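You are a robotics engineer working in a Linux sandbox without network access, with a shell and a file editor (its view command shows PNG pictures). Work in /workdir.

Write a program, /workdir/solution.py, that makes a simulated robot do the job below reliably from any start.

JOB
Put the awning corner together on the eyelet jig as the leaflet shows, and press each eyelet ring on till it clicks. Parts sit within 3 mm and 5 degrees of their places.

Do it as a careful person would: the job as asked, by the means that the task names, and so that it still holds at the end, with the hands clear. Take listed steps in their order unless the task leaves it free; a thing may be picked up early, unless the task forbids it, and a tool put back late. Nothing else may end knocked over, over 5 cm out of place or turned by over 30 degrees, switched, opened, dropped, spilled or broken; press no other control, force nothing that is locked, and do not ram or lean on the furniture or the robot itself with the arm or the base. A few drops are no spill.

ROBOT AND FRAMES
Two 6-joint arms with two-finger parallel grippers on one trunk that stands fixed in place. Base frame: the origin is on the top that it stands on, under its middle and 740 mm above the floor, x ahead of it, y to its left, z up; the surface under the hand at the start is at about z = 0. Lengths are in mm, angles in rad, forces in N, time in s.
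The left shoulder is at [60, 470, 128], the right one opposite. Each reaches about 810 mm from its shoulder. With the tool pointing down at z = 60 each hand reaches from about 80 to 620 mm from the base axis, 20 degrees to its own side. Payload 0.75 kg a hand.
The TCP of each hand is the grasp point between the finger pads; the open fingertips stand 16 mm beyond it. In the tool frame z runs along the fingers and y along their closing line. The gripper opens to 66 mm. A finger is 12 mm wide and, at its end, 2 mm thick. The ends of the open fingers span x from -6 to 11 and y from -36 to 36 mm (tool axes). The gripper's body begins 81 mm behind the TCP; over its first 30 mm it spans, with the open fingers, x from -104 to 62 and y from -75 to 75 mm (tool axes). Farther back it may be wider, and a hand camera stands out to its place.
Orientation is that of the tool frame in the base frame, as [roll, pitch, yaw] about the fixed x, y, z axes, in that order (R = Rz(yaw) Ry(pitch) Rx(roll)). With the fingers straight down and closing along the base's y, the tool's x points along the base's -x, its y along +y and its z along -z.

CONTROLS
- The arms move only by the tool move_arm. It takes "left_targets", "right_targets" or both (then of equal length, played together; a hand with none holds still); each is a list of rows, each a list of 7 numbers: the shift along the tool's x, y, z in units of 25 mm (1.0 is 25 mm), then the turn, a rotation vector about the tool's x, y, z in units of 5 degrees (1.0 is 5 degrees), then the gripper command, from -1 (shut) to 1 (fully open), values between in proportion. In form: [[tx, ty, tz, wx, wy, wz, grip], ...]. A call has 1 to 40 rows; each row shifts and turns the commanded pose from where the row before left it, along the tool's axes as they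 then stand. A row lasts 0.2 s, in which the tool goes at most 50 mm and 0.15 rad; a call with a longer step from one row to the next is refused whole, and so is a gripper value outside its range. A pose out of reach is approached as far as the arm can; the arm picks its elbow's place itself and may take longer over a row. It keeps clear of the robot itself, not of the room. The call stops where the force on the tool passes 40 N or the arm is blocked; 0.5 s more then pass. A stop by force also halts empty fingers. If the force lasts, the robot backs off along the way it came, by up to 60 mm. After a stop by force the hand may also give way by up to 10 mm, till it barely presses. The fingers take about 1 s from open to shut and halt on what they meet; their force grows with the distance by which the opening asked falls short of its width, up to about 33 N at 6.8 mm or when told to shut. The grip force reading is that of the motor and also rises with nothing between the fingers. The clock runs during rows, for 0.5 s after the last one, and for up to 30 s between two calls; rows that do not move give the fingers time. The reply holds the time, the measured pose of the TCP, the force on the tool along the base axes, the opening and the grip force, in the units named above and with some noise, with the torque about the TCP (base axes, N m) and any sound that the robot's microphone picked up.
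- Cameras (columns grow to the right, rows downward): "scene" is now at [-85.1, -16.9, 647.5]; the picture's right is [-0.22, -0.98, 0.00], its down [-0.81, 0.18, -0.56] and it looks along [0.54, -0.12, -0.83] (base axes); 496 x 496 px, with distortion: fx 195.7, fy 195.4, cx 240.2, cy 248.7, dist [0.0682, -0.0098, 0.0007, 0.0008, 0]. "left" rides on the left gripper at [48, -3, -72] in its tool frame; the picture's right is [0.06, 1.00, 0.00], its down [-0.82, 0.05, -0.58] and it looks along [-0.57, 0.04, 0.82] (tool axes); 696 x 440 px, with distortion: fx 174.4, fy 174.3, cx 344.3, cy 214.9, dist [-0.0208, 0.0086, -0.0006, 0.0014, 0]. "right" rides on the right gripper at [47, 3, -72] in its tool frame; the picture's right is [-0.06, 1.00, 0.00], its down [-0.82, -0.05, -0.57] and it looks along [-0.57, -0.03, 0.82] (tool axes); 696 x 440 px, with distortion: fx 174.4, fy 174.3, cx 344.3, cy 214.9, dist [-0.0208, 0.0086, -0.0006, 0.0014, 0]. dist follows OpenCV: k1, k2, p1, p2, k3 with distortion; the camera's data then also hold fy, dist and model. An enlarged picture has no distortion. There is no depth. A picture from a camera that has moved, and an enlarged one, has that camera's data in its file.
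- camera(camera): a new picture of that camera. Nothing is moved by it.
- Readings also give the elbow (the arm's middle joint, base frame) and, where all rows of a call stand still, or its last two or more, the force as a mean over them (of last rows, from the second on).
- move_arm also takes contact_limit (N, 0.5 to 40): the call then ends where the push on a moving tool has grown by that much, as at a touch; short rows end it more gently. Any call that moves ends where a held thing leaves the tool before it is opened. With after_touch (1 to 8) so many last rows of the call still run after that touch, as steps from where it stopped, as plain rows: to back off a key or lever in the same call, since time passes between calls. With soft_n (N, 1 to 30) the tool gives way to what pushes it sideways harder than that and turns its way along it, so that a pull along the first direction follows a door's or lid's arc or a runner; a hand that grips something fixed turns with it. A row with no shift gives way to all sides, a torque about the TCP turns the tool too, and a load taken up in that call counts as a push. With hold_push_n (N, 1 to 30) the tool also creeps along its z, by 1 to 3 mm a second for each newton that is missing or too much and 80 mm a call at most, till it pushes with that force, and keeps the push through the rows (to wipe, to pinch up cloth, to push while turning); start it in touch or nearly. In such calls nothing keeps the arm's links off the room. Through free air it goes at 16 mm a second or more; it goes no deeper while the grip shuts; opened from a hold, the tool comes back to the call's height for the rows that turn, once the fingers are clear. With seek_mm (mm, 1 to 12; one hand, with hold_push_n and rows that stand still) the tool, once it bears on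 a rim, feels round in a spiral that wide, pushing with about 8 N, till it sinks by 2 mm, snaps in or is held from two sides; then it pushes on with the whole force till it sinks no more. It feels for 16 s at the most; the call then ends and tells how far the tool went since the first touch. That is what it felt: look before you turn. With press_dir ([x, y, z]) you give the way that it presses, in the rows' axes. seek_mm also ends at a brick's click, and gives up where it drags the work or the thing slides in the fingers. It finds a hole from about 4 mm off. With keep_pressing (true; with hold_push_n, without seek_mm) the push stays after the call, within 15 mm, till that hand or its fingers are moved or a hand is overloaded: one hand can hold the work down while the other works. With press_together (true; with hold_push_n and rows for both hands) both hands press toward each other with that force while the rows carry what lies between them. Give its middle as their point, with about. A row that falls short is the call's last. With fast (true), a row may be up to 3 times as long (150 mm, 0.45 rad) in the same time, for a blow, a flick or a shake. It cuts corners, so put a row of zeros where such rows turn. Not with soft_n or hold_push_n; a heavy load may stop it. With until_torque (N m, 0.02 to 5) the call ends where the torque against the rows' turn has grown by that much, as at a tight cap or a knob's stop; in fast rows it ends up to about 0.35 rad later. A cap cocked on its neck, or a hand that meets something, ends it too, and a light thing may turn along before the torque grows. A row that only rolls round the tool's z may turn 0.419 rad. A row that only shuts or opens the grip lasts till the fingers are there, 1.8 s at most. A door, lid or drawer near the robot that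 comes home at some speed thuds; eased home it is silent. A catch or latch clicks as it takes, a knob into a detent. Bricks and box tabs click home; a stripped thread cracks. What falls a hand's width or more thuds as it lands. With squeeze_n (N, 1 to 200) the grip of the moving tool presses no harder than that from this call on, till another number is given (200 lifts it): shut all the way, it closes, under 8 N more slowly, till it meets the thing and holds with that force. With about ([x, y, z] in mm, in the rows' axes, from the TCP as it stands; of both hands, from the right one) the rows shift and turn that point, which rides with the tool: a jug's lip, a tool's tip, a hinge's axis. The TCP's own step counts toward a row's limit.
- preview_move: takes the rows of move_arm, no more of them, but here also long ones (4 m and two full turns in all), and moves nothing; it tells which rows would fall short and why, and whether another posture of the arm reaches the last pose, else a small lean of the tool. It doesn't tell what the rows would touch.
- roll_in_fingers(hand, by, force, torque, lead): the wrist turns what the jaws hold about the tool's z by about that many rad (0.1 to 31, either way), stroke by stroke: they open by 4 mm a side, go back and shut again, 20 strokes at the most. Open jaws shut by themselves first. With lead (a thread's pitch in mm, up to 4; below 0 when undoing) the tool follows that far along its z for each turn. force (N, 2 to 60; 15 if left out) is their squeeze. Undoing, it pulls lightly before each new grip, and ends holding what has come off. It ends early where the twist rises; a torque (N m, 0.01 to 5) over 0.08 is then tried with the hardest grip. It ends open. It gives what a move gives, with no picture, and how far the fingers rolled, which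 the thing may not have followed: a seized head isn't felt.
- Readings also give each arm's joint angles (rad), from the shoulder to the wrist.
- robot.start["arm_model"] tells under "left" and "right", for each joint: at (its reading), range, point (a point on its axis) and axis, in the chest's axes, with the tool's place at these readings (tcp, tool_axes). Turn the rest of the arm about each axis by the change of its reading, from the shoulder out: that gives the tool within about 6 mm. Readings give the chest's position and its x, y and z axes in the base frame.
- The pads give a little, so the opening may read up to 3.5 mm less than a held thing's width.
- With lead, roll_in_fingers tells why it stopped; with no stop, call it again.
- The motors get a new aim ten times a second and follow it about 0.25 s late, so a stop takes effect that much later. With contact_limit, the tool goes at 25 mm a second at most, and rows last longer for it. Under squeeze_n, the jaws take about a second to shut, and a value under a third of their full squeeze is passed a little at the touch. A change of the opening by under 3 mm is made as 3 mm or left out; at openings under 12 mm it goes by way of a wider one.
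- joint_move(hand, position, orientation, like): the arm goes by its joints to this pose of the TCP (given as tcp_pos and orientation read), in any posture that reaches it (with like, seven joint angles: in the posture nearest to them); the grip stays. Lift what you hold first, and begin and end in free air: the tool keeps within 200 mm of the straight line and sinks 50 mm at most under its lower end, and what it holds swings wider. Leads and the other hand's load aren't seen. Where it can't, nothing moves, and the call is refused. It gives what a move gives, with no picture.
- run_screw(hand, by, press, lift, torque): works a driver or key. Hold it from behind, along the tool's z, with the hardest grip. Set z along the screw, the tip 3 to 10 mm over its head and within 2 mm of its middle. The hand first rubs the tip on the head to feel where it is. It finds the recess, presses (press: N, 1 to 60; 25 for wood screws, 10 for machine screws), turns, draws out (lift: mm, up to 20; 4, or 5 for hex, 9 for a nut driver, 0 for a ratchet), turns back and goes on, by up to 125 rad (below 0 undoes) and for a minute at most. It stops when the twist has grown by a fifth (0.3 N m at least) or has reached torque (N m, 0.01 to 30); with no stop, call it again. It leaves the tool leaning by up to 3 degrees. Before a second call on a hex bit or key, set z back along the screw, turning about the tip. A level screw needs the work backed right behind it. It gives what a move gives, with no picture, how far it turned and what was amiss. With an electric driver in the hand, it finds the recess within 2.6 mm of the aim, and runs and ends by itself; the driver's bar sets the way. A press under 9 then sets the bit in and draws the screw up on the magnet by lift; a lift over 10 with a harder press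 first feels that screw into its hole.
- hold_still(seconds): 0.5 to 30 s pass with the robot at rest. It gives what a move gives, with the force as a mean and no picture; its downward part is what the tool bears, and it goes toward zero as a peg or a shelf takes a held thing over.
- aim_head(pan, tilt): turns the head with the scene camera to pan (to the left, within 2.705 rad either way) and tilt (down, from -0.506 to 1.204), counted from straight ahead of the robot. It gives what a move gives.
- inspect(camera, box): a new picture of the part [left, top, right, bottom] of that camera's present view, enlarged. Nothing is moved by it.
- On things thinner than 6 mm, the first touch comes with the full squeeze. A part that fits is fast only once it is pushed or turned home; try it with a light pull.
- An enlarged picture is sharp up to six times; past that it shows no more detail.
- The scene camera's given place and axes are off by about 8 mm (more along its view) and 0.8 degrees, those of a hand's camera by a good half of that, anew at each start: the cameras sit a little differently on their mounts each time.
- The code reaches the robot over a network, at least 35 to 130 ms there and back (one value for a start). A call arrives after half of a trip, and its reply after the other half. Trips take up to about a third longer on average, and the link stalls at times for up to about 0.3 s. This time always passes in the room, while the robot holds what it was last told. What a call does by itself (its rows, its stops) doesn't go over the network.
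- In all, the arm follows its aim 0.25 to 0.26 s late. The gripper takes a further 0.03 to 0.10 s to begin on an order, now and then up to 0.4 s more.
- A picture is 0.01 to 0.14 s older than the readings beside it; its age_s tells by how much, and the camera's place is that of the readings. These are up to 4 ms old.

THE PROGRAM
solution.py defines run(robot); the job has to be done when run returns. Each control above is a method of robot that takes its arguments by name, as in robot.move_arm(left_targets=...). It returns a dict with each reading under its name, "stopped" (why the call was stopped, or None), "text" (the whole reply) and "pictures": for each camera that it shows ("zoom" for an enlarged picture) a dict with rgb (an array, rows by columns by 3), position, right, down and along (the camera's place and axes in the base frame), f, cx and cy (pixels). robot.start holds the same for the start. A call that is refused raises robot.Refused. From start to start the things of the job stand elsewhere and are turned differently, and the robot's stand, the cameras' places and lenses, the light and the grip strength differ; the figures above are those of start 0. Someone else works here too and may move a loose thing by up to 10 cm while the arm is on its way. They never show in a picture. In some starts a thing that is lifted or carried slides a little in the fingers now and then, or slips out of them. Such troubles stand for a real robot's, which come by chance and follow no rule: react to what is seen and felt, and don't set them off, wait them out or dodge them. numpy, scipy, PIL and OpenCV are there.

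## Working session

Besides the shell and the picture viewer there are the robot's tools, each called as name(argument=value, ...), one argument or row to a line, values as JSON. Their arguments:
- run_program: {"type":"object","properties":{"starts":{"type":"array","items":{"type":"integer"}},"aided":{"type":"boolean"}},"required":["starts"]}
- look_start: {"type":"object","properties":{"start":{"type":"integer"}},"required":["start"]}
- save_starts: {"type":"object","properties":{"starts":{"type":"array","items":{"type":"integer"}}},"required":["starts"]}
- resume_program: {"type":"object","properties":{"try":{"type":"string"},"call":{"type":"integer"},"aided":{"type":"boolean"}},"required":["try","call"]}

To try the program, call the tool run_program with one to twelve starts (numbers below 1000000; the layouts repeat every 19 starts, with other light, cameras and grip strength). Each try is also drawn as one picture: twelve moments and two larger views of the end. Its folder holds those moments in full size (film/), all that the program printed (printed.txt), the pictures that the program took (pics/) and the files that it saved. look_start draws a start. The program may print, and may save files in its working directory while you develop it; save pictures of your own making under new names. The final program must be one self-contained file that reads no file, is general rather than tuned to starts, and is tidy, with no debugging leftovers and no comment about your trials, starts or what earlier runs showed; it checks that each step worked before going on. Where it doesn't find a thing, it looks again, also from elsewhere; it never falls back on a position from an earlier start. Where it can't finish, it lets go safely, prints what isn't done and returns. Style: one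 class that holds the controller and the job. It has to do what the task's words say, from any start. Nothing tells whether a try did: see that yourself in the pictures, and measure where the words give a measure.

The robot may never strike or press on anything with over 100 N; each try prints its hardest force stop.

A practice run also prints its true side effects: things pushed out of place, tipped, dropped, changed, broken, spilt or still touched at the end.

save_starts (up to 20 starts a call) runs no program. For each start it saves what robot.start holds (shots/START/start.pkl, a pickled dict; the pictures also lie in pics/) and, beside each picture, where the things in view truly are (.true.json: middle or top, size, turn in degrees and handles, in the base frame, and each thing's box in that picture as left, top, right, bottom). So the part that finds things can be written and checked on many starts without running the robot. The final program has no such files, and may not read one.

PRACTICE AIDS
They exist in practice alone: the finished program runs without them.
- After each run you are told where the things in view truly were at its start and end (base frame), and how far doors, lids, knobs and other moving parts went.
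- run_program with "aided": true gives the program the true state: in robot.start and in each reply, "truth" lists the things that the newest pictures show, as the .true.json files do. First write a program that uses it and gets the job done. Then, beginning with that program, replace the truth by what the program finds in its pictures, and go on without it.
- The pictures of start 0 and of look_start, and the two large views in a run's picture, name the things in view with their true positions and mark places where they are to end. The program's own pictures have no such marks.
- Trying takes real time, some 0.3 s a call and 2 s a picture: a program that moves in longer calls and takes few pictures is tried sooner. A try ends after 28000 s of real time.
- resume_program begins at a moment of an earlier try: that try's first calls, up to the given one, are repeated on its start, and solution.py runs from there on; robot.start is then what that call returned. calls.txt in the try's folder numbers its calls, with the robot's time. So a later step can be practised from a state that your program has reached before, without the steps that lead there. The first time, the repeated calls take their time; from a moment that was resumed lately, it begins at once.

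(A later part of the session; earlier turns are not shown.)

```bash
cd /workdir; sed -n 1150,1490p dev/core.py; cat dev/dbg.py dev/mk.py
```

```text
        points = POSTS if thing.kind in HALF_WIDTH else POSTS[:1]
        for index in () if thing.lie else range(NEEDED[thing.kind]):
            off = apply(thing.pose, points) - apply(self.seat(thing.kind, index), points)
            if norm(off[:, :2], axis=1).max() < 4 and np.abs(off[:, 2]).max() < (6 if thing.kind == 'ring' else 4.5):
                return index
        return None

    def note_seated(self, thing):
        """Counts a barrel or sheet as placed if it sits in its place."""
        index = self.place_of(thing)
        if index is None or thing.kind == 'ring':
            return False
        self.note_placed(thing, index)
        return True

    def note_placed(self, thing, index):
        self.placed[thing.kind].add(index)
        self.loose = [other for other in self.loose if other is not thing]

    def approach(self, arm, thing, grasp):
        """Looks at a part from ever nearer; tells whether the planned grasp still suits it."""
        planned, lie = thing.pose, thing.lie
        self.take_turn(arm)
        self.tried = [(arm, planned @ grasp)]
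        arm.grip = 2 * OPENING['ring' if lie else thing.kind] / FULL_GAP - 1
        self.travel(arm, self.within_reach(arm, raised(planned @ grasp, 70)), 85)
        if self.sight_part(arm, thing, 36):
            change = twist_of(inv(planned) @ thing.pose)
            if self.note_seated(thing) or thing.lie != lie or norm(change[:3]) > 18 or norm(change[3:]) > .15:
                return False
            self.move(arm, thing.pose @ pose([0, 0, 28]) @ grasp, rest=2)
            if self.sight_part(arm, thing, 8):
                return thing.lie == lie and not self.note_seated(thing)
        self.not_found.append(planned[:2, 3])
        raise RuntimeError(f'the {thing.kind} is not where it was')

    def take(self, arm, thing, grasp):
        """Picks a part up; grasp is the hand's pose in the part's frame."""
        kind, goal, over = thing.kind, thing.pose @ grasp, thing.pose @ pose([0, 0, 16]) @ grasp
        goal = raised(goal, max(0, -goal[2, 3]))
        self.move(arm, over, pace=12)
        self.settle(arm, over, across=1.8, height=3)
        short = self.descend(arm, goal, 6)
        if abs(short) > 1.1:
            self.descend(arm, goal, 6, beyond=np.clip(short, -2, 2))
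        held = inv(self.true_pose(arm)) @ thing.pose
        if inv(held)[2, 3] > {'barrel': 11, 'ring': 5.5}.get(kind, 1.5):
            raise RuntimeError(f'the fingers do not get down beside the {kind}')
        self.set_fingers(arm, 0, squeeze_n=SQUEEZE[kind])
        held = inv(self.true_pose(arm)) @ thing.pose
        held[1, 3] = inv(grasp)[1, 3]
        arm.held = Record(kind=kind, pose=held, source=thing.pose)
        self.loose = [other for other in self.loose if other is not thing]
        if kind in HALF_WIDTH:
            self.battens.setdefault(kind, thing.pose)
        self.check_hold(arm)
        self.rise(arm, 20, pace=10)
        self.check_hold(arm)

    def holds(self, arm):
        return -4.5 < self.gap(arm) - WIDTH[arm.held.kind] < 2.5

    def check_hold(self, arm):
        if not self.holds(arm):
            raise RuntimeError(f'the {arm.held.kind} is not in the fingers')

    def release(self, arm):
        kind, arm.held = arm.held.kind, None
        self.set_fingers(arm, OPENING[kind])
        self.rise(arm, 32)

    def sight_held(self, arm, also=np.zeros((0, 3))):
        """Measures how the part sits in the fingers; returns the picture with the part masked out."""
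        self.check_hold(arm)
        kind = arm.held.kind
        sheet = kind in HALF_WIDTH
        shape = np.c_[corner_shape(HALF_WIDTH[kind]), np.zeros(6)] if sheet else circle((0, 0), RIM + 1.5, 0, ANY)[:, :3]
        view = self.look(arm, np.vstack([apply(self.true_pose(arm) @ arm.held.pose, shape * 1.2), also]))
        hand = self.true_pose(arm, view.joints)
        tilts = [(0, 0), (.07, 0), (-.07, 0), (0, .07), (0, -.07)]
        fit = self.locate(view, kind, hand @ arm.held.pose, 5, np.arange(-6, 5, 2), tilts)
        if fit.share < .5:
            raise RuntimeError(f'the {kind} has shifted in the fingers')
        arm.held.pose = inv(hand) @ fit.pose
        for height in (0, RING_HEIGHT if kind == 'ring' else FLANGE):
            self.mask(view, apply(inv(view.pose) @ fit.pose, shape + [0, 0, height]))
        return view

    def carry(self, arm, place):
        """Brings the held part to a pose, passing above the posts."""
        hand = place @ inv(arm.held.pose)
        self.travel(arm, hand, hand[2, 3] - place[2, 3] + TUBE_TOP + 14, pace=24)
        self.check_hold(arm)

    def set_down(self, arm, place):
        self.carry(arm, raised(place, 18))
        self.descend(arm, place @ inv(arm.held.pose), 5, beyond=1)
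        self.loose.insert(0, part(arm.held.kind, place))
        self.release(arm)

    def set_upright(self, thing):
        """Takes a fallen part by its rim, as it would a ring, to a free place and turns it there in strokes."""
        arm, grasp = self.plan_fallen(thing)
        if not self.approach(arm, thing, grasp):
            return
        kind, pivot = thing.kind, pivot_of(thing.kind, thing.lie)
        self.loose = [other for other in self.loose if other is not thing]
        place = self.turning_place(arm, grasp)
        self.take(arm, part('ring', thing.pose @ pivot), inv(pivot) @ grasp)
        self.set_down(arm, place @ pivot)
        thing.pose, self.lost = place, place[:3, 3]
        if not self.sight_part(arm, thing, 16):
            raise RuntimeError(f'the {kind} is not where it was put')
        place = level(thing.pose[:3, 3], yaw_of(thing.pose))
        stops = [stop for stop in RIGHTING[kind] if stop <= thing.lie]
        for start, end in zip(stops, stops[1:]):
            swing = np.radians(start - end)
            rim, grasp = part('ring', place @ pivot_of(kind, start)), leaning(swing / 2) @ pose([0, 0, 4])
            self.travel(arm, raised(rim.pose @ grasp, 34), 55)
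            self.take(arm, rim, grasp)
            self.set_down(arm, place @ pivot_of(kind, end) @ twist([0, 0, 0, 0, swing, 0]))
        self.survey()

    # ---------------------------------------------------------------- fitting parts

    def thread(self, arm, seat):
        """Lowers the held part a little way over its posts, circling so that it finds them."""
        entry = raised(seat @ inv(arm.held.pose), ENTRY[arm.held.kind])
        self.move(arm, raised(entry, 14), raised(entry, 4.5), pace=10, rest=2)
        self.settle(arm, raised(entry, 4.5), height=2)
        here = self.true_pose(arm)
        path = self.path(arm, [raised(here, entry[2, 3] - here[2, 3])], 3)
        start, jacobian = path[-1], self.forward(arm, path[-1] + arm.error[:6])[1]
        yielding = jacobian[2] / STIFFNESS
        up = (np.linalg.solve(jacobian, np.eye(6)[2]) + yielding / (jacobian[2] @ yielding)) / 2
        for step, depth in enumerate(np.linspace(0, THREADING, 19)[1:]):
            aside = .5 * depth * np.array([np.cos(step * np.pi / 3), np.sin(step * np.pi / 3), 0])
            path.append(start - depth * up + np.r_[0, 0, 0, np.linalg.solve(jacobian[[0, 1, 5], 3:], aside)])
        self.follow(arm, path + [start - THREADING * up], rest=2)
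        self.check_hold(arm)

    def above_seat(self, arm, seat):
        """How far the held part's highest hole is above its seat."""
        holes = POSTS if arm.held.kind in HALF_WIDTH else POSTS[:1]
        return apply(inv(seat) @ self.true_pose(arm) @ arm.held.pose, holes)[:, 2].max()

    def aim_round(self, arm, index, lean):
        """Sees the held part and its post in one picture; returns the pose that seats the part."""
        kind, seat = arm.held.kind, self.seat(arm.held.kind, index)
        planned = seat @ self.round_grasp(arm, kind, seat, lean)[1]
        self.tried = [(arm, planned)]

        def upright(place):
            return level(place, yaw_of(planned @ arm.held.pose))

        hand = raised(upright(seat[:3, 3]), ENTRY[kind] + 20) @ inv(arm.held.pose)
        aside = pose(-np.r_[hand[:2, 0], 0] * (32 - 60 * np.sin(lean))) @ hand
        if not self.reaches(arm, aside):
            aside = raised(hand, 4) @ twist([-36, 0, 0, 0, -.15, 0])
        self.carry(arm, aside @ arm.held.pose)
        view = self.sight_held(arm, apply(seat, np.c_[rectangle(-28, 28, -28, 28), np.full(4, 6)]))
        post = self.fit_post(view, index, with_barrel=kind == 'ring')
        if post.share < .45:
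            raise RuntimeError('a post is not to be seen')
        return upright(apply(post.pose, [0, 0, SEAT[kind] - PIN_TOP]))

    def press(self, arm, forces):
        """Pushes straight down, ever harder, till a click is heard; then eases off."""
        clicks = self.clicks
        for force in forces:
            joints = self.joints(arm)
            sag, play = self.hang(arm, joints)
            push = self.forward(arm, joints + arm.error[:6])[1][2] * -force / STIFFNESS
            goal = joints + sag + push + np.clip(push, -play, play)
            clicked = self.clicks > clicks
            if not self.send(arm, np.linspace(arm.command, goal, 4)[1:], rest=2) or clicked:
                break
            if self.reading[arm.name + '_contact_force'][2] > 35:
                break
        self.send(arm, np.linspace(arm.command, self.joints(arm) + sag, 5)[1:], rest=1)

    def press_from_above(self, arm, ring, index):
        """Presses a ring that lies on its barrel home with both fingertips."""
        clicks, hand = self.clicks, self.true_pose(arm)
        lowest = apply(hand, [np.clip(-50 * hand[2, 0], -5, 5), 0, 0])
        top = pose(apply(ring.pose, [0, 0, RING_HEIGHT]) - lowest) @ hand
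        self.set_fingers(arm, 32)
        self.move(arm, raised(top, 5), pace=10, rest=2)
        self.settle(arm, raised(top, 5), height=2)
        self.descend(arm, top, 3, beyond=3)
        self.press(arm, range(16, 38, 4))
        self.rise(arm, 30)
        if self.clicks == clicks:
            raise RuntimeError('the ring does not click')
        self.note_placed(ring, index)

    def place_round(self, kind):
        for thing in self.known(kind):
            if thing.lie:
                return self.set_upright(thing)
        step = self.plan_round(kind)
        arm, thing, index = step.arm, step.thing, step.index
        if not self.approach(arm, thing, step.grasp):
            return
        if self.place_of(thing) is not None:
            return self.press_from_above(arm, thing, self.place_of(thing))
        self.take(arm, thing, step.grasp)
        if index is None:
            spot = self.free_spot(self.arms, kind)
            hand = spot @ self.round_grasp(arm, kind, spot, step.lean, thing)[1]
            return self.set_down(arm, level(spot[:3, 3], yaw_of(hand @ arm.held.pose)))
        clicks = self.clicks
        for miss in PECKS:
            seat = self.aim_round(arm, index, step.lean)
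            self.thread(arm, pose([*miss, 0]) @ seat)
            self.press(arm, [10])
            if self.above_seat(arm, seat) < ENTRY[kind] - 3.5:
                break
        else:
            raise RuntimeError(f'the {kind} does not go onto its post')
        if kind == 'ring' and self.clicks == clicks:
            self.press(arm, range(16, 32, 4))
        self.release(arm)
        thing.pose = seat
        if not self.sight_part(arm, thing, 5) or self.place_of(thing) != index:
            self.lost = seat[:3, 3]
            if kind == 'barrel' or self.clicks == clicks:
                raise RuntimeError(f'the {kind} does not sit on its post')
        if kind == 'ring' and self.clicks == clicks:
            return self.press_from_above(arm, thing, index)
        self.note_placed(thing, index)

    def place_sheet(self, kind):
        thing = self.known(kind)[0]
        arm, grasp = self.plan_sheet(thing)
        seat = self.seat(kind)
        if not self.over_jig(apply(thing.pose, MIDDLE)):
            self.take_turn(arm)
            arm.grip = 1.
            self.travel(arm, raised(seat @ grasp, 34), 85)
            jig = self.sight_jig(arm)
            seat = self.seat(kind) if jig is None else jig @ pose([0, 0, SEAT[kind]])
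        if not self.approach(arm, thing, grasp):
            return
        self.take(arm, thing, grasp)
        self.tried = [(arm, seat @ grasp)]
        for miss in PECKS:
            self.carry(arm, raised(seat, ENTRY[kind] + 18))
            self.sight_held(arm)
            self.thread(arm, pose([*miss, 0]) @ seat)
            self.sight_held(arm)
            if self.above_seat(arm, seat) < ENTRY[kind] - 2:
                break
        else:
            raise RuntimeError(f'the {kind} does not go over the barrels')
        if kind == 'canvas':
            self.descend(arm, seat @ inv(arm.held.pose), 3, beyond=1)
        self.release(arm)
        thing.pose = seat
        if not (self.sight_part(arm, thing, 5) and self.note_seated(thing)):
            raise RuntimeError(f'the {kind} does not lie flat')

    # ---------------------------------------------------------------- the job

    def let_go(self, arm):
        """Puts back what the hand holds, failing that on a free place; or notes where it was lost."""
        if arm.held and self.holds(arm):
            kind, place, arm.held.source = arm.held.kind, arm.held.source, None
            if place is None or kind not in HALF_WIDTH and self.over_jig(place[:3, 3]):
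                place = self.free_spot([arm], kind, yaw_of(self.true_pose(arm) @ arm.held.pose))
            self.set_down(arm, place)
        elif arm.held:
            self.lost = self.true_pose(arm)[:3, 3]
            self.release(arm)

    def advance(self):
        """Does the next thing that the job needs."""
        if self.jig is None:
            self.survey_closely()
            if self.jig is None:
                raise RuntimeError('the jig is not to be seen')
        for arm in self.arms:
            if not arm.calibrated:
                self.calibrate_arm(arm)
                if all(arm.calibrated for arm in self.arms):
                    self.leaflet = None
                    self.survey()
                return
        kind = next(kind for kind in NEEDED if self.missing(kind))
        if len(self.known(kind)) < self.missing(kind):
            self.hunt(kind)
        if self.known(kind):
            (self.place_sheet if kind in HALF_WIDTH else self.place_round)(kind)
        elif self.missing(kind):
            raise RuntimeError(f'no {kind} in sight')

    def work(self, upset=True):
        setbacks = 0
        for _ in range(70):
            if setbacks > MOST_SETBACKS or not any(map(self.missing, NEEDED)):
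                break
            try:
                if upset:
                    for arm in self.arms:
                        self.let_go(arm)
                    self.survey()
                upset, self.tried = False, []
                self.advance()
            except (RuntimeError, self.robot.Refused) as setback:
                print(f'Setback: {setback}.')
                self.failed += self.tried
                setbacks, upset = setbacks + 1, True

    def run(self):
        for arm in self.arms:
            self.anchor(arm)
        self.work()
        self.finish()

    def finish(self):
        for arm in self.arms * 3:
            try:
                self.let_go(arm)
                self.park(arm)
            except (RuntimeError, self.robot.Refused) as setback:
                print(f'Setback in clearing away: {setback}.')
        undone = [f'{self.missing(kind)} {kind}' for kind in NEEDED if self.missing(kind)]
        print('Not fitted: ' + ', '.join(undone) + '.' if undone else 'The awning corner is together.')


def run(robot):
    AwningCorner(robot).run()


import pickle, traceback, sys, zlib, base64, time as _time
np.set_printoptions(precision=2, suppress=True, linewidth=220)
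_B = AwningCorner
_print = print
def print(*a):
    if AwningCorner.me: AwningCorner.me.p('PRINT', *a)
    _print(f'[{AwningCorner.me.n}]', *a)
class AwningCorner(_B):
    n = 0; nf = 0; log = []; fits = []; out = []; me = None; kind = None; states = {}; verbose = 0; mute = 0
    def p(self, *a):
        self.out.append(f"[{self.n} t{self.reading['time_s']}] " + ' '.join(str(x) for x in a))
    def call(self, control, **k):
        self.n += 1
        r = _B.call(self, control, **k)
        self.log.append((self.n, control, k, {a: b for a, b in r.items() if a != 'pictures'}, [None if a.command is None else a.command.copy() for a in self.arms]))
        known = ('left_', 'right_', 'chest', 'head pan', 'time_s', 'left joints', 'right joints')
        extra = [l for l in r['text'].split('\n') if not l.startswith(known)]
        if extra and control not in ('inspect', 'camera'): self.p('   TEXT', control, extra, sys._getframe(2).f_code.co_name)
        return r
    def state(self, arm):
        H = self.true_pose(arm)
        return f"{arm.name} at {H[:3,3]} tilt {np.degrees(H[:2,2])} F {self.reading[arm.name+'_contact_force']} gap {self.gap(arm)} {self.reading[arm.name+'_gripper_force']}"
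    def settle(self, arm, goal, **k):
        n = self.n; a = goal[:3,3] - self.true_pose(arm)[:3,3]; _B.settle(self, arm, goal, **k); H = self.true_pose(arm)
        self.p('  settle', self.n - n, 'from', a, 'to', goal[:3,3] - H[:3,3], np.degrees(turn_of(goal @ inv(H))), 'bias', (arm.bias*1000).round())
    def record(self, view, model, guess, r, who):
        self.nf += 1
        self.p(f' fit{self.nf}', who, f'share {r.share:.2f} n {r.count}', 'at', r.pose[:3,3], 'tilt', np.degrees(r.pose[:2,2]), 'yaw', round(np.degrees(yaw_of(r.pose)),2), 'd', r.pose[:3,3]-guess[:3,3])
        im = view.rgb[..., ::-1].copy(); im[view.free == 0] = im[view.free == 0] * .7 + np.array([60, 0, 0])
        e, px, nn, sc = self.visible(view, model, r.pose)
        if len(e):
            off, st = self.nearest_edges(view, e, px, nn, max(2.5, .7*np.median(sc)))
            for q, o, s in zip(px, off, st):
                cv2.circle(im, tuple(np.round(q*16).astype(int).tolist()), 16, (0,220,0) if abs(o) < .35*max(2.5, .7*np.median(sc)) and s > .015 else (0,0,255), -1, cv2.LINE_AA, 4)
        cv2.imwrite(f'fit{self.nf:03d}.jpg', im, [1, 90])
        self.fits.append(dict(n=self.n, nf=self.nf, who=who, jpg=cv2.imencode('.png', view.rgb)[1], f=view.f, centre=view.centre, pose=view.pose.copy(), free=cv2.imencode('.png', view.free)[1], guess=guess, fit=r.pose, share=r.share, placed={k: set(v) for k, v in self.placed.items()}, kind=self.kind, jig=self.jig, hand=self.true_pose(view.arm, view.joints)))
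    def fit(self, view, model, guess, spread, *a, **k):
        r = _B.fit(self, view, model, guess, spread, *a, **k)
        if not self.mute: self.record(view, model, guess, r, sys._getframe(1).f_code.co_name)
        return r
    def locate(self, view, kind, guess, *a, **k):
        self.mute = 1; self.kind = kind
        try: r = _B.locate(self, view, kind, guess, *a, **k)
        finally: self.mute = 0
        self.record(self.tinted(view, guess) if kind in HALF_WIDTH else view, k.get('model') or self.edges_of(kind, *a[3:]), guess, r, sys._getframe(1).f_code.co_name + ':' + kind + ''.join(map(str, a[3:])) + 'O' * ('model' in k))
        return r
    def is_bare(self, view, index):
        self.mute = 1
        a, b = self.fit_post(view, index, False), self.fit_post(view, index, True); r = _B.is_bare(self, view, index); self.mute = 0
        if b.share > .6 or not r: self.p('  bare?', index, r, f'{a.share:.2f} {b.share:.2f} n {b.count} score {2*b.share-a.share:.2f}')
        return r
    def learn(self, view, fit):
        r = _B.learn(self, view, fit)
        if r is None: self.p('  learn REJECTED'); return r
        res = twist_of(inv(self.jig) @ r)
        self.p('  learn', 'res', res[:3], np.degrees(res[3:]), 'dq', np.degrees(view.arm.error[:6]).round(1), 'jig', self.jig[:2,3])
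        return r
    def calibrate_camera(self, arm):
        r = _B.calibrate_camera(self, arm); self.p('  mount', twist_of(arm.mount)[:3], np.degrees(twist_of(arm.mount)[3:])); return r
    def listing(self): return [(t.kind[0], *t.pose[:3,3].round().astype(int).tolist()) + (t.lie,) * (t.lie > 0) for t in self.loose]
    def survey(self, *a):
        _B.survey(self, *a); self.p('SURVEY', None if self.jig is None else self.jig[:2,3], self.leaflet and [int(x) for x in vars(self.leaflet).values()], self.listing())
    def survey_closely(self, *a):
        _B.survey_closely(self, *a); self.p('CLOSE SURVEY', self.listing())
    def hunt(self, kind):
        print('hunt', kind); _B.hunt(self, kind); self.p('HUNTED', self.listing())
    def approach(self, arm, thing, grasp):
        H = thing.pose @ grasp
        self.p('APPROACH', thing.kind, arm.name, thing.pose[:3,3], 'yaw', round(np.degrees(yaw_of(H @ pose(axes=DOWN)))), 'lean', np.degrees(H[:2,2]).round(), 'posture', np.array(self.posture(arm, H)), 'crowd', round(self.crowding(arm, H),1))
        return _B.approach(self, arm, thing, grasp)
    def route(self, arm, a, b):
        t = _time.process_time(); w = _B.route(self, arm, a, b)
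        c = lambda w: max(self.crowding(arm, h) for leg in zip(w, w[1:]) for h in self.sweep(arm, *leg))
        if len(w) > 2 or c(w) > 10: self.p('  ROUTE', [h[:3,3].round().tolist() for h in w], 'straight', round(c([a,b]),1), 'now', round(c(w),1), 'ends', round(self.crowding(arm,a),1), round(self.crowding(arm,b),1), 'cpu', round(_time.process_time()-t,2))
        return w
    def set_upright(self, thing):
        print('set upright', thing.kind, thing.lie); return _B.set_upright(self, thing)
    def take(self, arm, thing, grasp):
        _B.take(self, arm, thing, grasp); self.p('  took', self.state(arm), 'tips in part', inv(arm.held.pose)[:3,3])
    def sight_held(self, arm, *x):
        a = arm.held.pose.copy(); r = _B.sight_held(self, arm, *x); d = twist_of(inv(a) @ arm.held.pose)
        self.p('  held', inv(arm.held.pose)[:3,3], 'change', d[:3], np.degrees(d[3:])); return r
    def thread(self, arm, seat):
        _B.thread(self, arm, seat); self.p('LOWER', arm.held.kind, 'short', round(self.above_seat(arm, seat) - ENTRY[arm.held.kind] + THREADING,2), 'side', (self.true_pose(arm) @ arm.held.pose)[:2,3]-seat[:2,3], self.state(arm))
    def above_seat(self, arm, seat):
        r = _B.above_seat(self, arm, seat)
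        if sys._getframe(1).f_code.co_name != 'thread': self.p('  above seat', round(r,1))
        return r
    def set_down(self, arm, place):
        self.p('set down', arm.held.kind, place[:3,3].round()); return _B.set_down(self, arm, place)
    def release(self, arm):
        self.p('  release', self.state(arm), 'part', (self.true_pose(arm) @ arm.held.pose)[:3,3]); return _B.release(self, arm)
    def send(self, arm, commands, rest=0, **o):
        r = _B.send(self, arm, commands, rest, **o)
        if self.verbose: self.p('     press', self.state(arm))
        return r
    def checkpoint(self):
        st = {k: v for k, v in vars(self).items() if k != 'robot'}
        st['reading'] = {k: v for k, v in st['reading'].items() if k != 'pictures'}
        st = pickle.loads(pickle.dumps(st))
        for v in [a.lens for a in st['arms']] + [st['scene']]:
            v.rgb = v.rgb * 0; v.image = None
        self.states[self.n] = zlib.compress(pickle.dumps(st)); self.p('CHECKPOINT', self.n)
    def advance(self):
        self.checkpoint(); return _B.advance(self)
    def press(self, arm, *a, **k):
        self.verbose = 1; r = _B.press(self, arm, *a, **k); self.verbose = 0; return r
    def press_from_above(self, *a):
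        print('press from above'); return _B.press_from_above(self, *a)

def run(robot):
    t = _time.process_time()
    if 'STATE' in globals():
        j = AwningCorner.__new__(AwningCorner); vars(j).update(pickle.loads(zlib.decompress(base64.b64decode(STATE)))); j.robot = robot
        if not hasattr(j, 'battens'):
            j.battens = {}; j.lost = j.lost[-1] if j.lost else None
            for x in j.loose: x.lie = 0
    else:
        j = AwningCorner(robot)
    AwningCorner.me = j
    try:
        if 'experiment' in globals(): experiment(j)
        elif 'STATE' in globals(): j.work(False); j.finish()
        else: j.run()
    except Exception:
        j.p(traceback.format_exc()); print(traceback.format_exc()[-500:])
    print('cpu', round(_time.process_time()-t))
    open('trace.txt', 'w').write('\n'.join(j.out) + '\n')
    pickle.dump(j.states, open('states.pkl', 'wb'))
    pickle.dump((j.log, j.fits, {k: v for k, v in robot.start.items() if k != 'pictures'}), open('log.pkl', 'wb'))
"""mk.py [RUN CALL] [extra.py ...]: builds solution.py for tests"""
import sys,pickle,base64
s=open('dev/core.py').read()+open('dev/dbg.py').read();a=sys.argv[1:]
if a and not a[0].endswith('.py'):
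    s+='\nSTATE = %r\n'%base64.b64encode(pickle.load(open(a[0]+'/states.pkl','rb'))[int(a[1])]);a=a[2:]
for f in a: s+='\n'+open(f).read()
open('solution.py','w').write(s)
```

```bash
cd /workdir; python3 dev/mk.py; cp dev/core.py dev/core_v4.py; grep -n "barrel121\|PRINT\|SURVEY\|HUNTED" runs/025_start58/trace.txt | head -80
```

```text
1:[8 t7.7] SURVEY [238.66   8.88] [484, -184, 248] [('c', 176, 317, 14), ('l', 417, -288, 14), ('r', 364, -208, 0), ('r', 305, -359, 0), ('r', 91, -32, 0), ('b', 303, 99, 0), ('b', 434, -56, 0), ('b', 412, 30, 0)]
20:[26 t40.0] SURVEY [259.86   2.1 ] [504, -190, 240] [('c', 196, 309, 14), ('l', 437, -296, 14), ('r', 325, -367, 0), ('r', 386, -216, 0), ('r', 111, -38, 0), ('b', 323, 91, 0), ('b', 454, -62, 0), ('b', 434, 22, 0)]
27:[37 t56.2] PRINT Setback: DROP barrel [28. 10.].
29:[43 t63.5] SURVEY [259.86   2.1 ] [504, -190, 240] [('c', 196, 309, 14), ('l', 437, -296, 14), ('r', 325, -367, 0), ('r', 386, -216, 0), ('r', 111, -38, 0), ('b', 454, -62, 0), ('b', 434, 22, 0)]
31:[43 t63.5] PRINT hunt barrel
33:[45 t68.2] HUNTED [('c', 196, 309, 14), ('l', 437, -296, 14), ('r', 325, -367, 0), ('r', 386, -216, 0), ('r', 111, -38, 0), ('b', 454, -62, 0), ('b', 434, 22, 0), ('b', 292, 11, 25)]
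55:[71 t109.6]  fit20 sight_part:barrel121 share 0.29 n 27 at [425.28  15.56  -0.33] tilt [5.86 0.29] yaw 0.08 d [-9.29 -6.58 -1.38]
56:[71 t109.6] PRINT Setback: the barrel is not where it was.
57:[74 t114.3] SURVEY [259.86   2.1 ] [504, -190, 240] [('c', 196, 309, 14), ('l', 437, -296, 14), ('r', 325, -367, 0), ('r', 386, -216, 0), ('r', 111, -38, 0), ('b', 466, 95, 0), ('b', 454, -62, 0)]
64:[85 t132.5] PRINT Setback: DROP barrel [ 17. -98.].
67:[91 t141.4] SURVEY [259.86   2.1 ] [504, -190, 240] [('c', 196, 309, 14), ('l', 437, -296, 14), ('r', 325, -367, 0), ('r', 386, -216, 0), ('r', 111, -38, 0), ('b', 466, 95, 0)]
69:[91 t141.4] PRINT hunt barrel
72:[93 t145.7]  fit25 sight_part:barrel121 share 0.31 n 40 at [334.63 -86.01  -0.54] tilt [3.85 3.25] yaw 12.57 d [58.68 10.   -0.54]
73:[93 t145.7] HUNTED [('c', 196, 309, 14), ('l', 437, -296, 14), ('r', 325, -367, 0), ('r', 386, -216, 0), ('r', 111, -38, 0), ('b', 466, 95, 0), ('b', 333, -80, 18, 180)]
74:[93 t145.7] PRINT set upright barrel 180
79:[95 t151.1]  fit28 sight_part:barrel121 share 0.66 n 66 at [330.38 -85.06  14.91] tilt [ 8.65 13.92] yaw -121.95 d [-2.63 -4.69 -3.17]
82:[97 t155.3]  fit31 sight_part:barrel121 share 0.37 n 37 at [330.75 -82.33  14.69] tilt [4.75 5.03] yaw -134.94 d [-2.73 -2.34 -2.58]
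89:[108 t173.6]  fit34 sight_part:barrel121 share 0.54 n 54 at [ 182.3  -237.42   -7.07] tilt [-5.12 -2.78] yaw 25.33 d [ 2.3   2.58 -7.07]
99:[134 t226.5] SURVEY [259.86   2.1 ] [504, -190, 240] [('c', 196, 309, 14), ('l', 437, -296, 14), ('r', 325, -367, 0), ('r', 386, -216, 0), ('r', 111, -38, 0), ('b', 180, -236, 0), ('b', 466, 95, 0)]
123:[172 t285.3] PRINT Setback: DROP barrel [151.  29.].
125:[178 t292.6] SURVEY [259.86   2.1 ] [504, -190, 240] [('c', 196, 309, 14), ('l', 437, -296, 14), ('r', 325, -367, 0), ('r', 386, -216, 0), ('r', 111, -38, 0)]
127:[178 t292.6] PRINT hunt barrel
130:[180 t297.3]  fit44 sight_part:barrel121 share 0.30 n 30 at [480.42  58.93   8.45] tilt [ 3.18 -1.11] yaw 55.96 d [69.53 28.68  8.45]
131:[185 t311.8] CLOSE SURVEY [('c', 196, 309, 14), ('l', 437, -296, 14), ('r', 325, -367, 0), ('r', 386, -216, 0), ('r', 111, -38, 0)]
134:[188 t319.1]  fit47 sight_part:barrel121 share 0.00 n 0 at [369.86   1.49   0.  ] tilt [0. 0.] yaw 0.0 d [0. 0. 0.]
137:[190 t320.5]  fit50 sight_part:barrel121 share 0.37 n 37 at [517.33 -72.99  21.54] tilt [2.09 0.21] yaw 138.22 d [ 37.47 -73.87  21.54]
140:[192 t328.3]  fit53 sight_part:barrel121 share 0.35 n 35 at [378.32  49.27   7.91] tilt [  0.38 -11.99] yaw -90.75 d [  7.86 -62.22   7.91]
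143:[194 t335.7]  fit56 sight_part:barrel121 share 0.45 n 40 at [539.23  43.39  22.9 ] tilt [ 1.8  -0.55] yaw -9.56 d [ 58.77 -67.5   22.9 ]
146:[197 t347.9]  fit59 sight_part:barrel121 share 0.33 n 42 at [ 374.92 -208.61   24.23] tilt [1.57 0.4 ] yaw -134.38 d [   5.66 -100.11   24.23]
149:[200 t360.9]  fit62 sight_part:barrel121 share 0.00 n 0 at [259.86   2.1    0.  ] tilt [0. 0.] yaw 0.0 d [0. 0. 0.]
152:[203 t368.0]  fit65 sight_part:barrel121 share 0.38 n 34 at [481.61 -83.29  38.07] tilt [-0.3   0.56] yaw -5.32 d [ 2.36 25.82 38.07]
155:[206 t380.1]  fit68 sight_part:barrel121 share 0.20 n 26 at [330.28  49.51   5.23] tilt [ 1.71 -2.23] yaw -92.83 d [ 69.82 -62.59   5.23]
158:[209 t392.6]  fit71 sight_part:barrel121 share 0.00 n 0 at [ 259.25 -107.9     0.  ] tilt [0. 0.] yaw 0.0 d [0. 0. 0.]
159:[209 t392.6] HUNTED [('c', 196, 309, 14), ('l', 437, -296, 14), ('r', 325, -367, 0), ('r', 386, -216, 0), ('r', 111, -38, 0)]
160:[209 t392.6] PRINT Setback: no barrel in sight.
161:[212 t395.6] SURVEY [259.86   2.1 ] [504, -190, 240] [('c', 196, 309, 14), ('l', 437, -296, 14), ('r', 325, -367, 0), ('r', 386, -216, 0), ('r', 111, -38, 0)]
163:[212 t395.6] PRINT hunt barrel
166:[214 t400.2]  fit74 sight_part:barrel121 share 0.00 n 20 at [469.35  63.27   9.41] tilt [1.44 3.28] yaw 60.37 d [58.46 33.02  9.41]
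167:[219 t414.1] CLOSE SURVEY [('c', 196, 309, 14), ('l', 437, -296, 14), ('r', 325, -367, 0), ('r', 386, -216, 0), ('r', 111, -38, 0)]
171:[222 t421.6]  fit77 sight_part:barrel121 share 0.00 n 0 at [369.86   1.49   0.  ] tilt [0. 0.] yaw 0.0 d [0. 0. 0.]
174:[224 t422.9]  fit80 sight_part:barrel121 share 0.59 n 59 at [492.08  51.22   9.62] tilt [-6.1  -3.77] yaw 43.38 d [12.22 50.34  9.62]
177:[226 t430.2]  fit83 sight_part:barrel121 share 0.00 n 0 at [456.86  73.04  48.  ] tilt [0. 0.] yaw 105.0 d [ 86.4  -38.45  48.  ]
180:[228 t437.2]  fit86 sight_part:barrel121 share 0.38 n 33 at [539.31  43.29  23.29] tilt [ 0.97 -0.49] yaw -9.92 d [ 58.85 -67.6   23.29]
183:[231 t448.8]  fit89 sight_part:barrel121 share 0.25 n 32 at [ 374.52 -208.2    25.21] tilt [ 0.55 -0.07] yaw -134.77 d [  5.27 -99.69  25.21]
186:[234 t461.7]  fit92 sight_part:barrel121 share 0.00 n 0 at [259.86   2.1    0.  ] tilt [0. 0.] yaw 0.0 d [0. 0. 0.]
189:[237 t468.6]  fit95 sight_part:barrel121 share 0.33 n 29 at [473.91 -85.39  46.62] tilt [-0.4  -0.82] yaw -6.51 d [-5.34 23.72 46.62]
192:[240 t480.0]  fit98 sight_part:barrel121 share 0.35 n 45 at [245.41  50.48   2.66] tilt [-0.52 -3.87] yaw -89.17 d [-15.05 -61.61   2.66]
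195:[243 t491.8]  fit101 sight_part:barrel121 share 0.00 n 0 at [ 259.25 -107.9     0.  ] tilt [0. 0.] yaw 0.0 d [0. 0. 0.]
196:[243 t491.8] HUNTED [('c', 196, 309, 14), ('l', 437, -296, 14), ('r', 325, -367, 0), ('r', 386, -216, 0), ('r', 111, -38, 0)]
197:[243 t491.8] PRINT Setback: no barrel in sight.
198:[246 t494.9] SURVEY [259.86   2.1 ] [504, -190, 240] [('c', 196, 309, 14), ('l', 437, -296, 14), ('r', 325, -367, 0), ('r', 386, -216, 0), ('r', 111, -38, 0)]
200:[246 t494.9] PRINT hunt barrel
203:[248 t499.6]  fit104 sight_part:barrel121 share 0.22 n 29 at [469.32  64.16   6.95] tilt [0.88 3.12] yaw 61.45 d [58.43 33.91  6.95]
204:[253 t513.4] CLOSE SURVEY [('c', 196, 309, 14), ('l', 437, -296, 14), ('r', 325, -367, 0), ('r', 386, -216, 0), ('r', 111, -38, 0)]
207:[256 t520.8]  fit107 sight_part:barrel121 share 0.00 n 0 at [369.86   1.49   0.  ] tilt [0. 0.] yaw 0.0 d [0. 0. 0.]
210:[258 t522.1]  fit110 sight_part:barrel121 share 0.27 n 35 at [539.38 -74.47  -2.94] tilt [-0.53  2.07] yaw 93.0 d [ 59.52 -75.36  -2.94]
213:[260 t529.9]  fit113 sight_part:barrel121 share 0.63 n 81 at [374.06  48.86   7.8 ] tilt [ -0.   -11.36] yaw -90.24 d [  3.6  -62.63   7.8 ]
216:[262 t537.4]  fit116 sight_part:barrel121 share 0.38 n 33 at [537.28  43.59  24.82] tilt [ 0.75 -0.18] yaw -7.09 d [ 56.82 -67.29  24.82]
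219:[265 t549.4]  fit119 sight_part:barrel121 share 0.30 n 38 at [ 373.74 -206.96   26.76] tilt [ 1.23 -1.12] yaw -135.51 d [  4.49 -98.45  26.76]
222:[268 t562.4]  fit122 sight_part:barrel121 share 0.00 n 0 at [259.86   2.1    0.  ] tilt [0. 0.] yaw 0.0 d [0. 0. 0.]
225:[271 t569.3]  fit125 sight_part:barrel121 share 0.72 n 72 at [ 516.48 -121.61   -3.07] tilt [-11.59  -1.1 ] yaw -0.9 d [ 37.23 -12.5   -3.07]
226:[271 t569.3] HUNTED [('c', 196, 309, 14), ('l', 437, -296, 14), ('r', 325, -367, 0), ('r', 386, -216, 0), ('r', 111, -38, 0), ('b', 516, -122, -3, 121)]
227:[271 t569.3] PRINT set upright barrel 121
231:[273 t581.1]  fit128 sight_part:barrel121 share 0.30 n 39 at [ 520.75 -115.2   -13.94] tilt [-18.36  -1.94] yaw -177.85 d [  4.27   6.41 -10.87]
232:[273 t581.1] PRINT Setback: the barrel is not where it was.
233:[276 t591.9] SURVEY [259.86   2.1 ] [504, -190, 240] [('c', 196, 309, 14), ('l', 437, -296, 14), ('r', 325, -367, 0), ('r', 386, -216, 0), ('r', 111, -38, 0)]
235:[276 t591.9] PRINT hunt barrel
238:[278 t596.7]  fit131 sight_part:barrel121 share 0.24 n 24 at [473.65  64.31   3.53] tilt [1.58 2.9 ] yaw 61.72 d [62.75 34.06  3.53]
239:[283 t611.1] CLOSE SURVEY [('c', 196, 309, 14), ('l', 437, -296, 14), ('r', 325, -367, 0), ('r', 386, -216, 0), ('r', 111, -38, 0)]
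243:[286 t618.6]  fit134 sight_part:barrel121 share 0.00 n 0 at [369.86   1.49   0.  ] tilt [0. 0.] yaw 0.0 d [0. 0. 0.]
246:[288 t620.2]  fit137 sight_part:barrel121 share 0.52 n 52 at [493.01  49.99   9.29] tilt [-5.2  -4.35] yaw 44.15 d [13.15 49.11  9.29]
249:[290 t627.4]  fit140 sight_part:barrel121 share 0.43 n 43 at [377.08  51.75  15.28] tilt [ -0.24 -11.71] yaw -89.79 d [  6.62 -59.74  15.28]
252:[292 t634.2]  fit143 sight_part:barrel121 share 0.47 n 41 at [538.66  43.37  23.35] tilt [ 1.83 -0.6 ] yaw -9.17 d [ 58.2  -67.51  23.35]
255:[295 t645.7]  fit146 sight_part:barrel121 share 0.33 n 41 at [ 373.65 -190.67   16.92] tilt [ 1.78 -0.22] yaw 65.79 d [  4.4  -82.17  16.92]
258:[298 t658.4]  fit149 sight_part:barrel121 share 0.00 n 0 at [259.86   2.1    0.  ] tilt [0. 0.] yaw 0.0 d [0. 0. 0.]
261:[301 t665.3]  fit152 sight_part:barrel121 share 0.29 n 26 at [473.39 -85.05  46.85] tilt [-0.49 -0.6 ] yaw -6.03 d [-5.86 24.06 46.85]
264:[304 t676.9]  fit155 sight_part:barrel121 share 0.23 n 30 at [326.03  48.81   4.16] tilt [ 1.37 -1.31] yaw -91.89 d [ 65.57 -63.28   4.16]
267:[307 t688.7]  fit158 sight_part:barrel121 share 0.00 n 0 at [ 259.25 -107.9     0.  ] tilt [0. 0.] yaw 0.0 d [0. 0. 0.]
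268:[307 t688.7] HUNTED [('c', 196, 309, 14), ('l', 437, -296, 14), ('r', 325, -367, 0), ('r', 386, -216, 0), ('r', 111, -38, 0)]
269:[307 t688.7] PRINT Setback: no barrel in sight.
```

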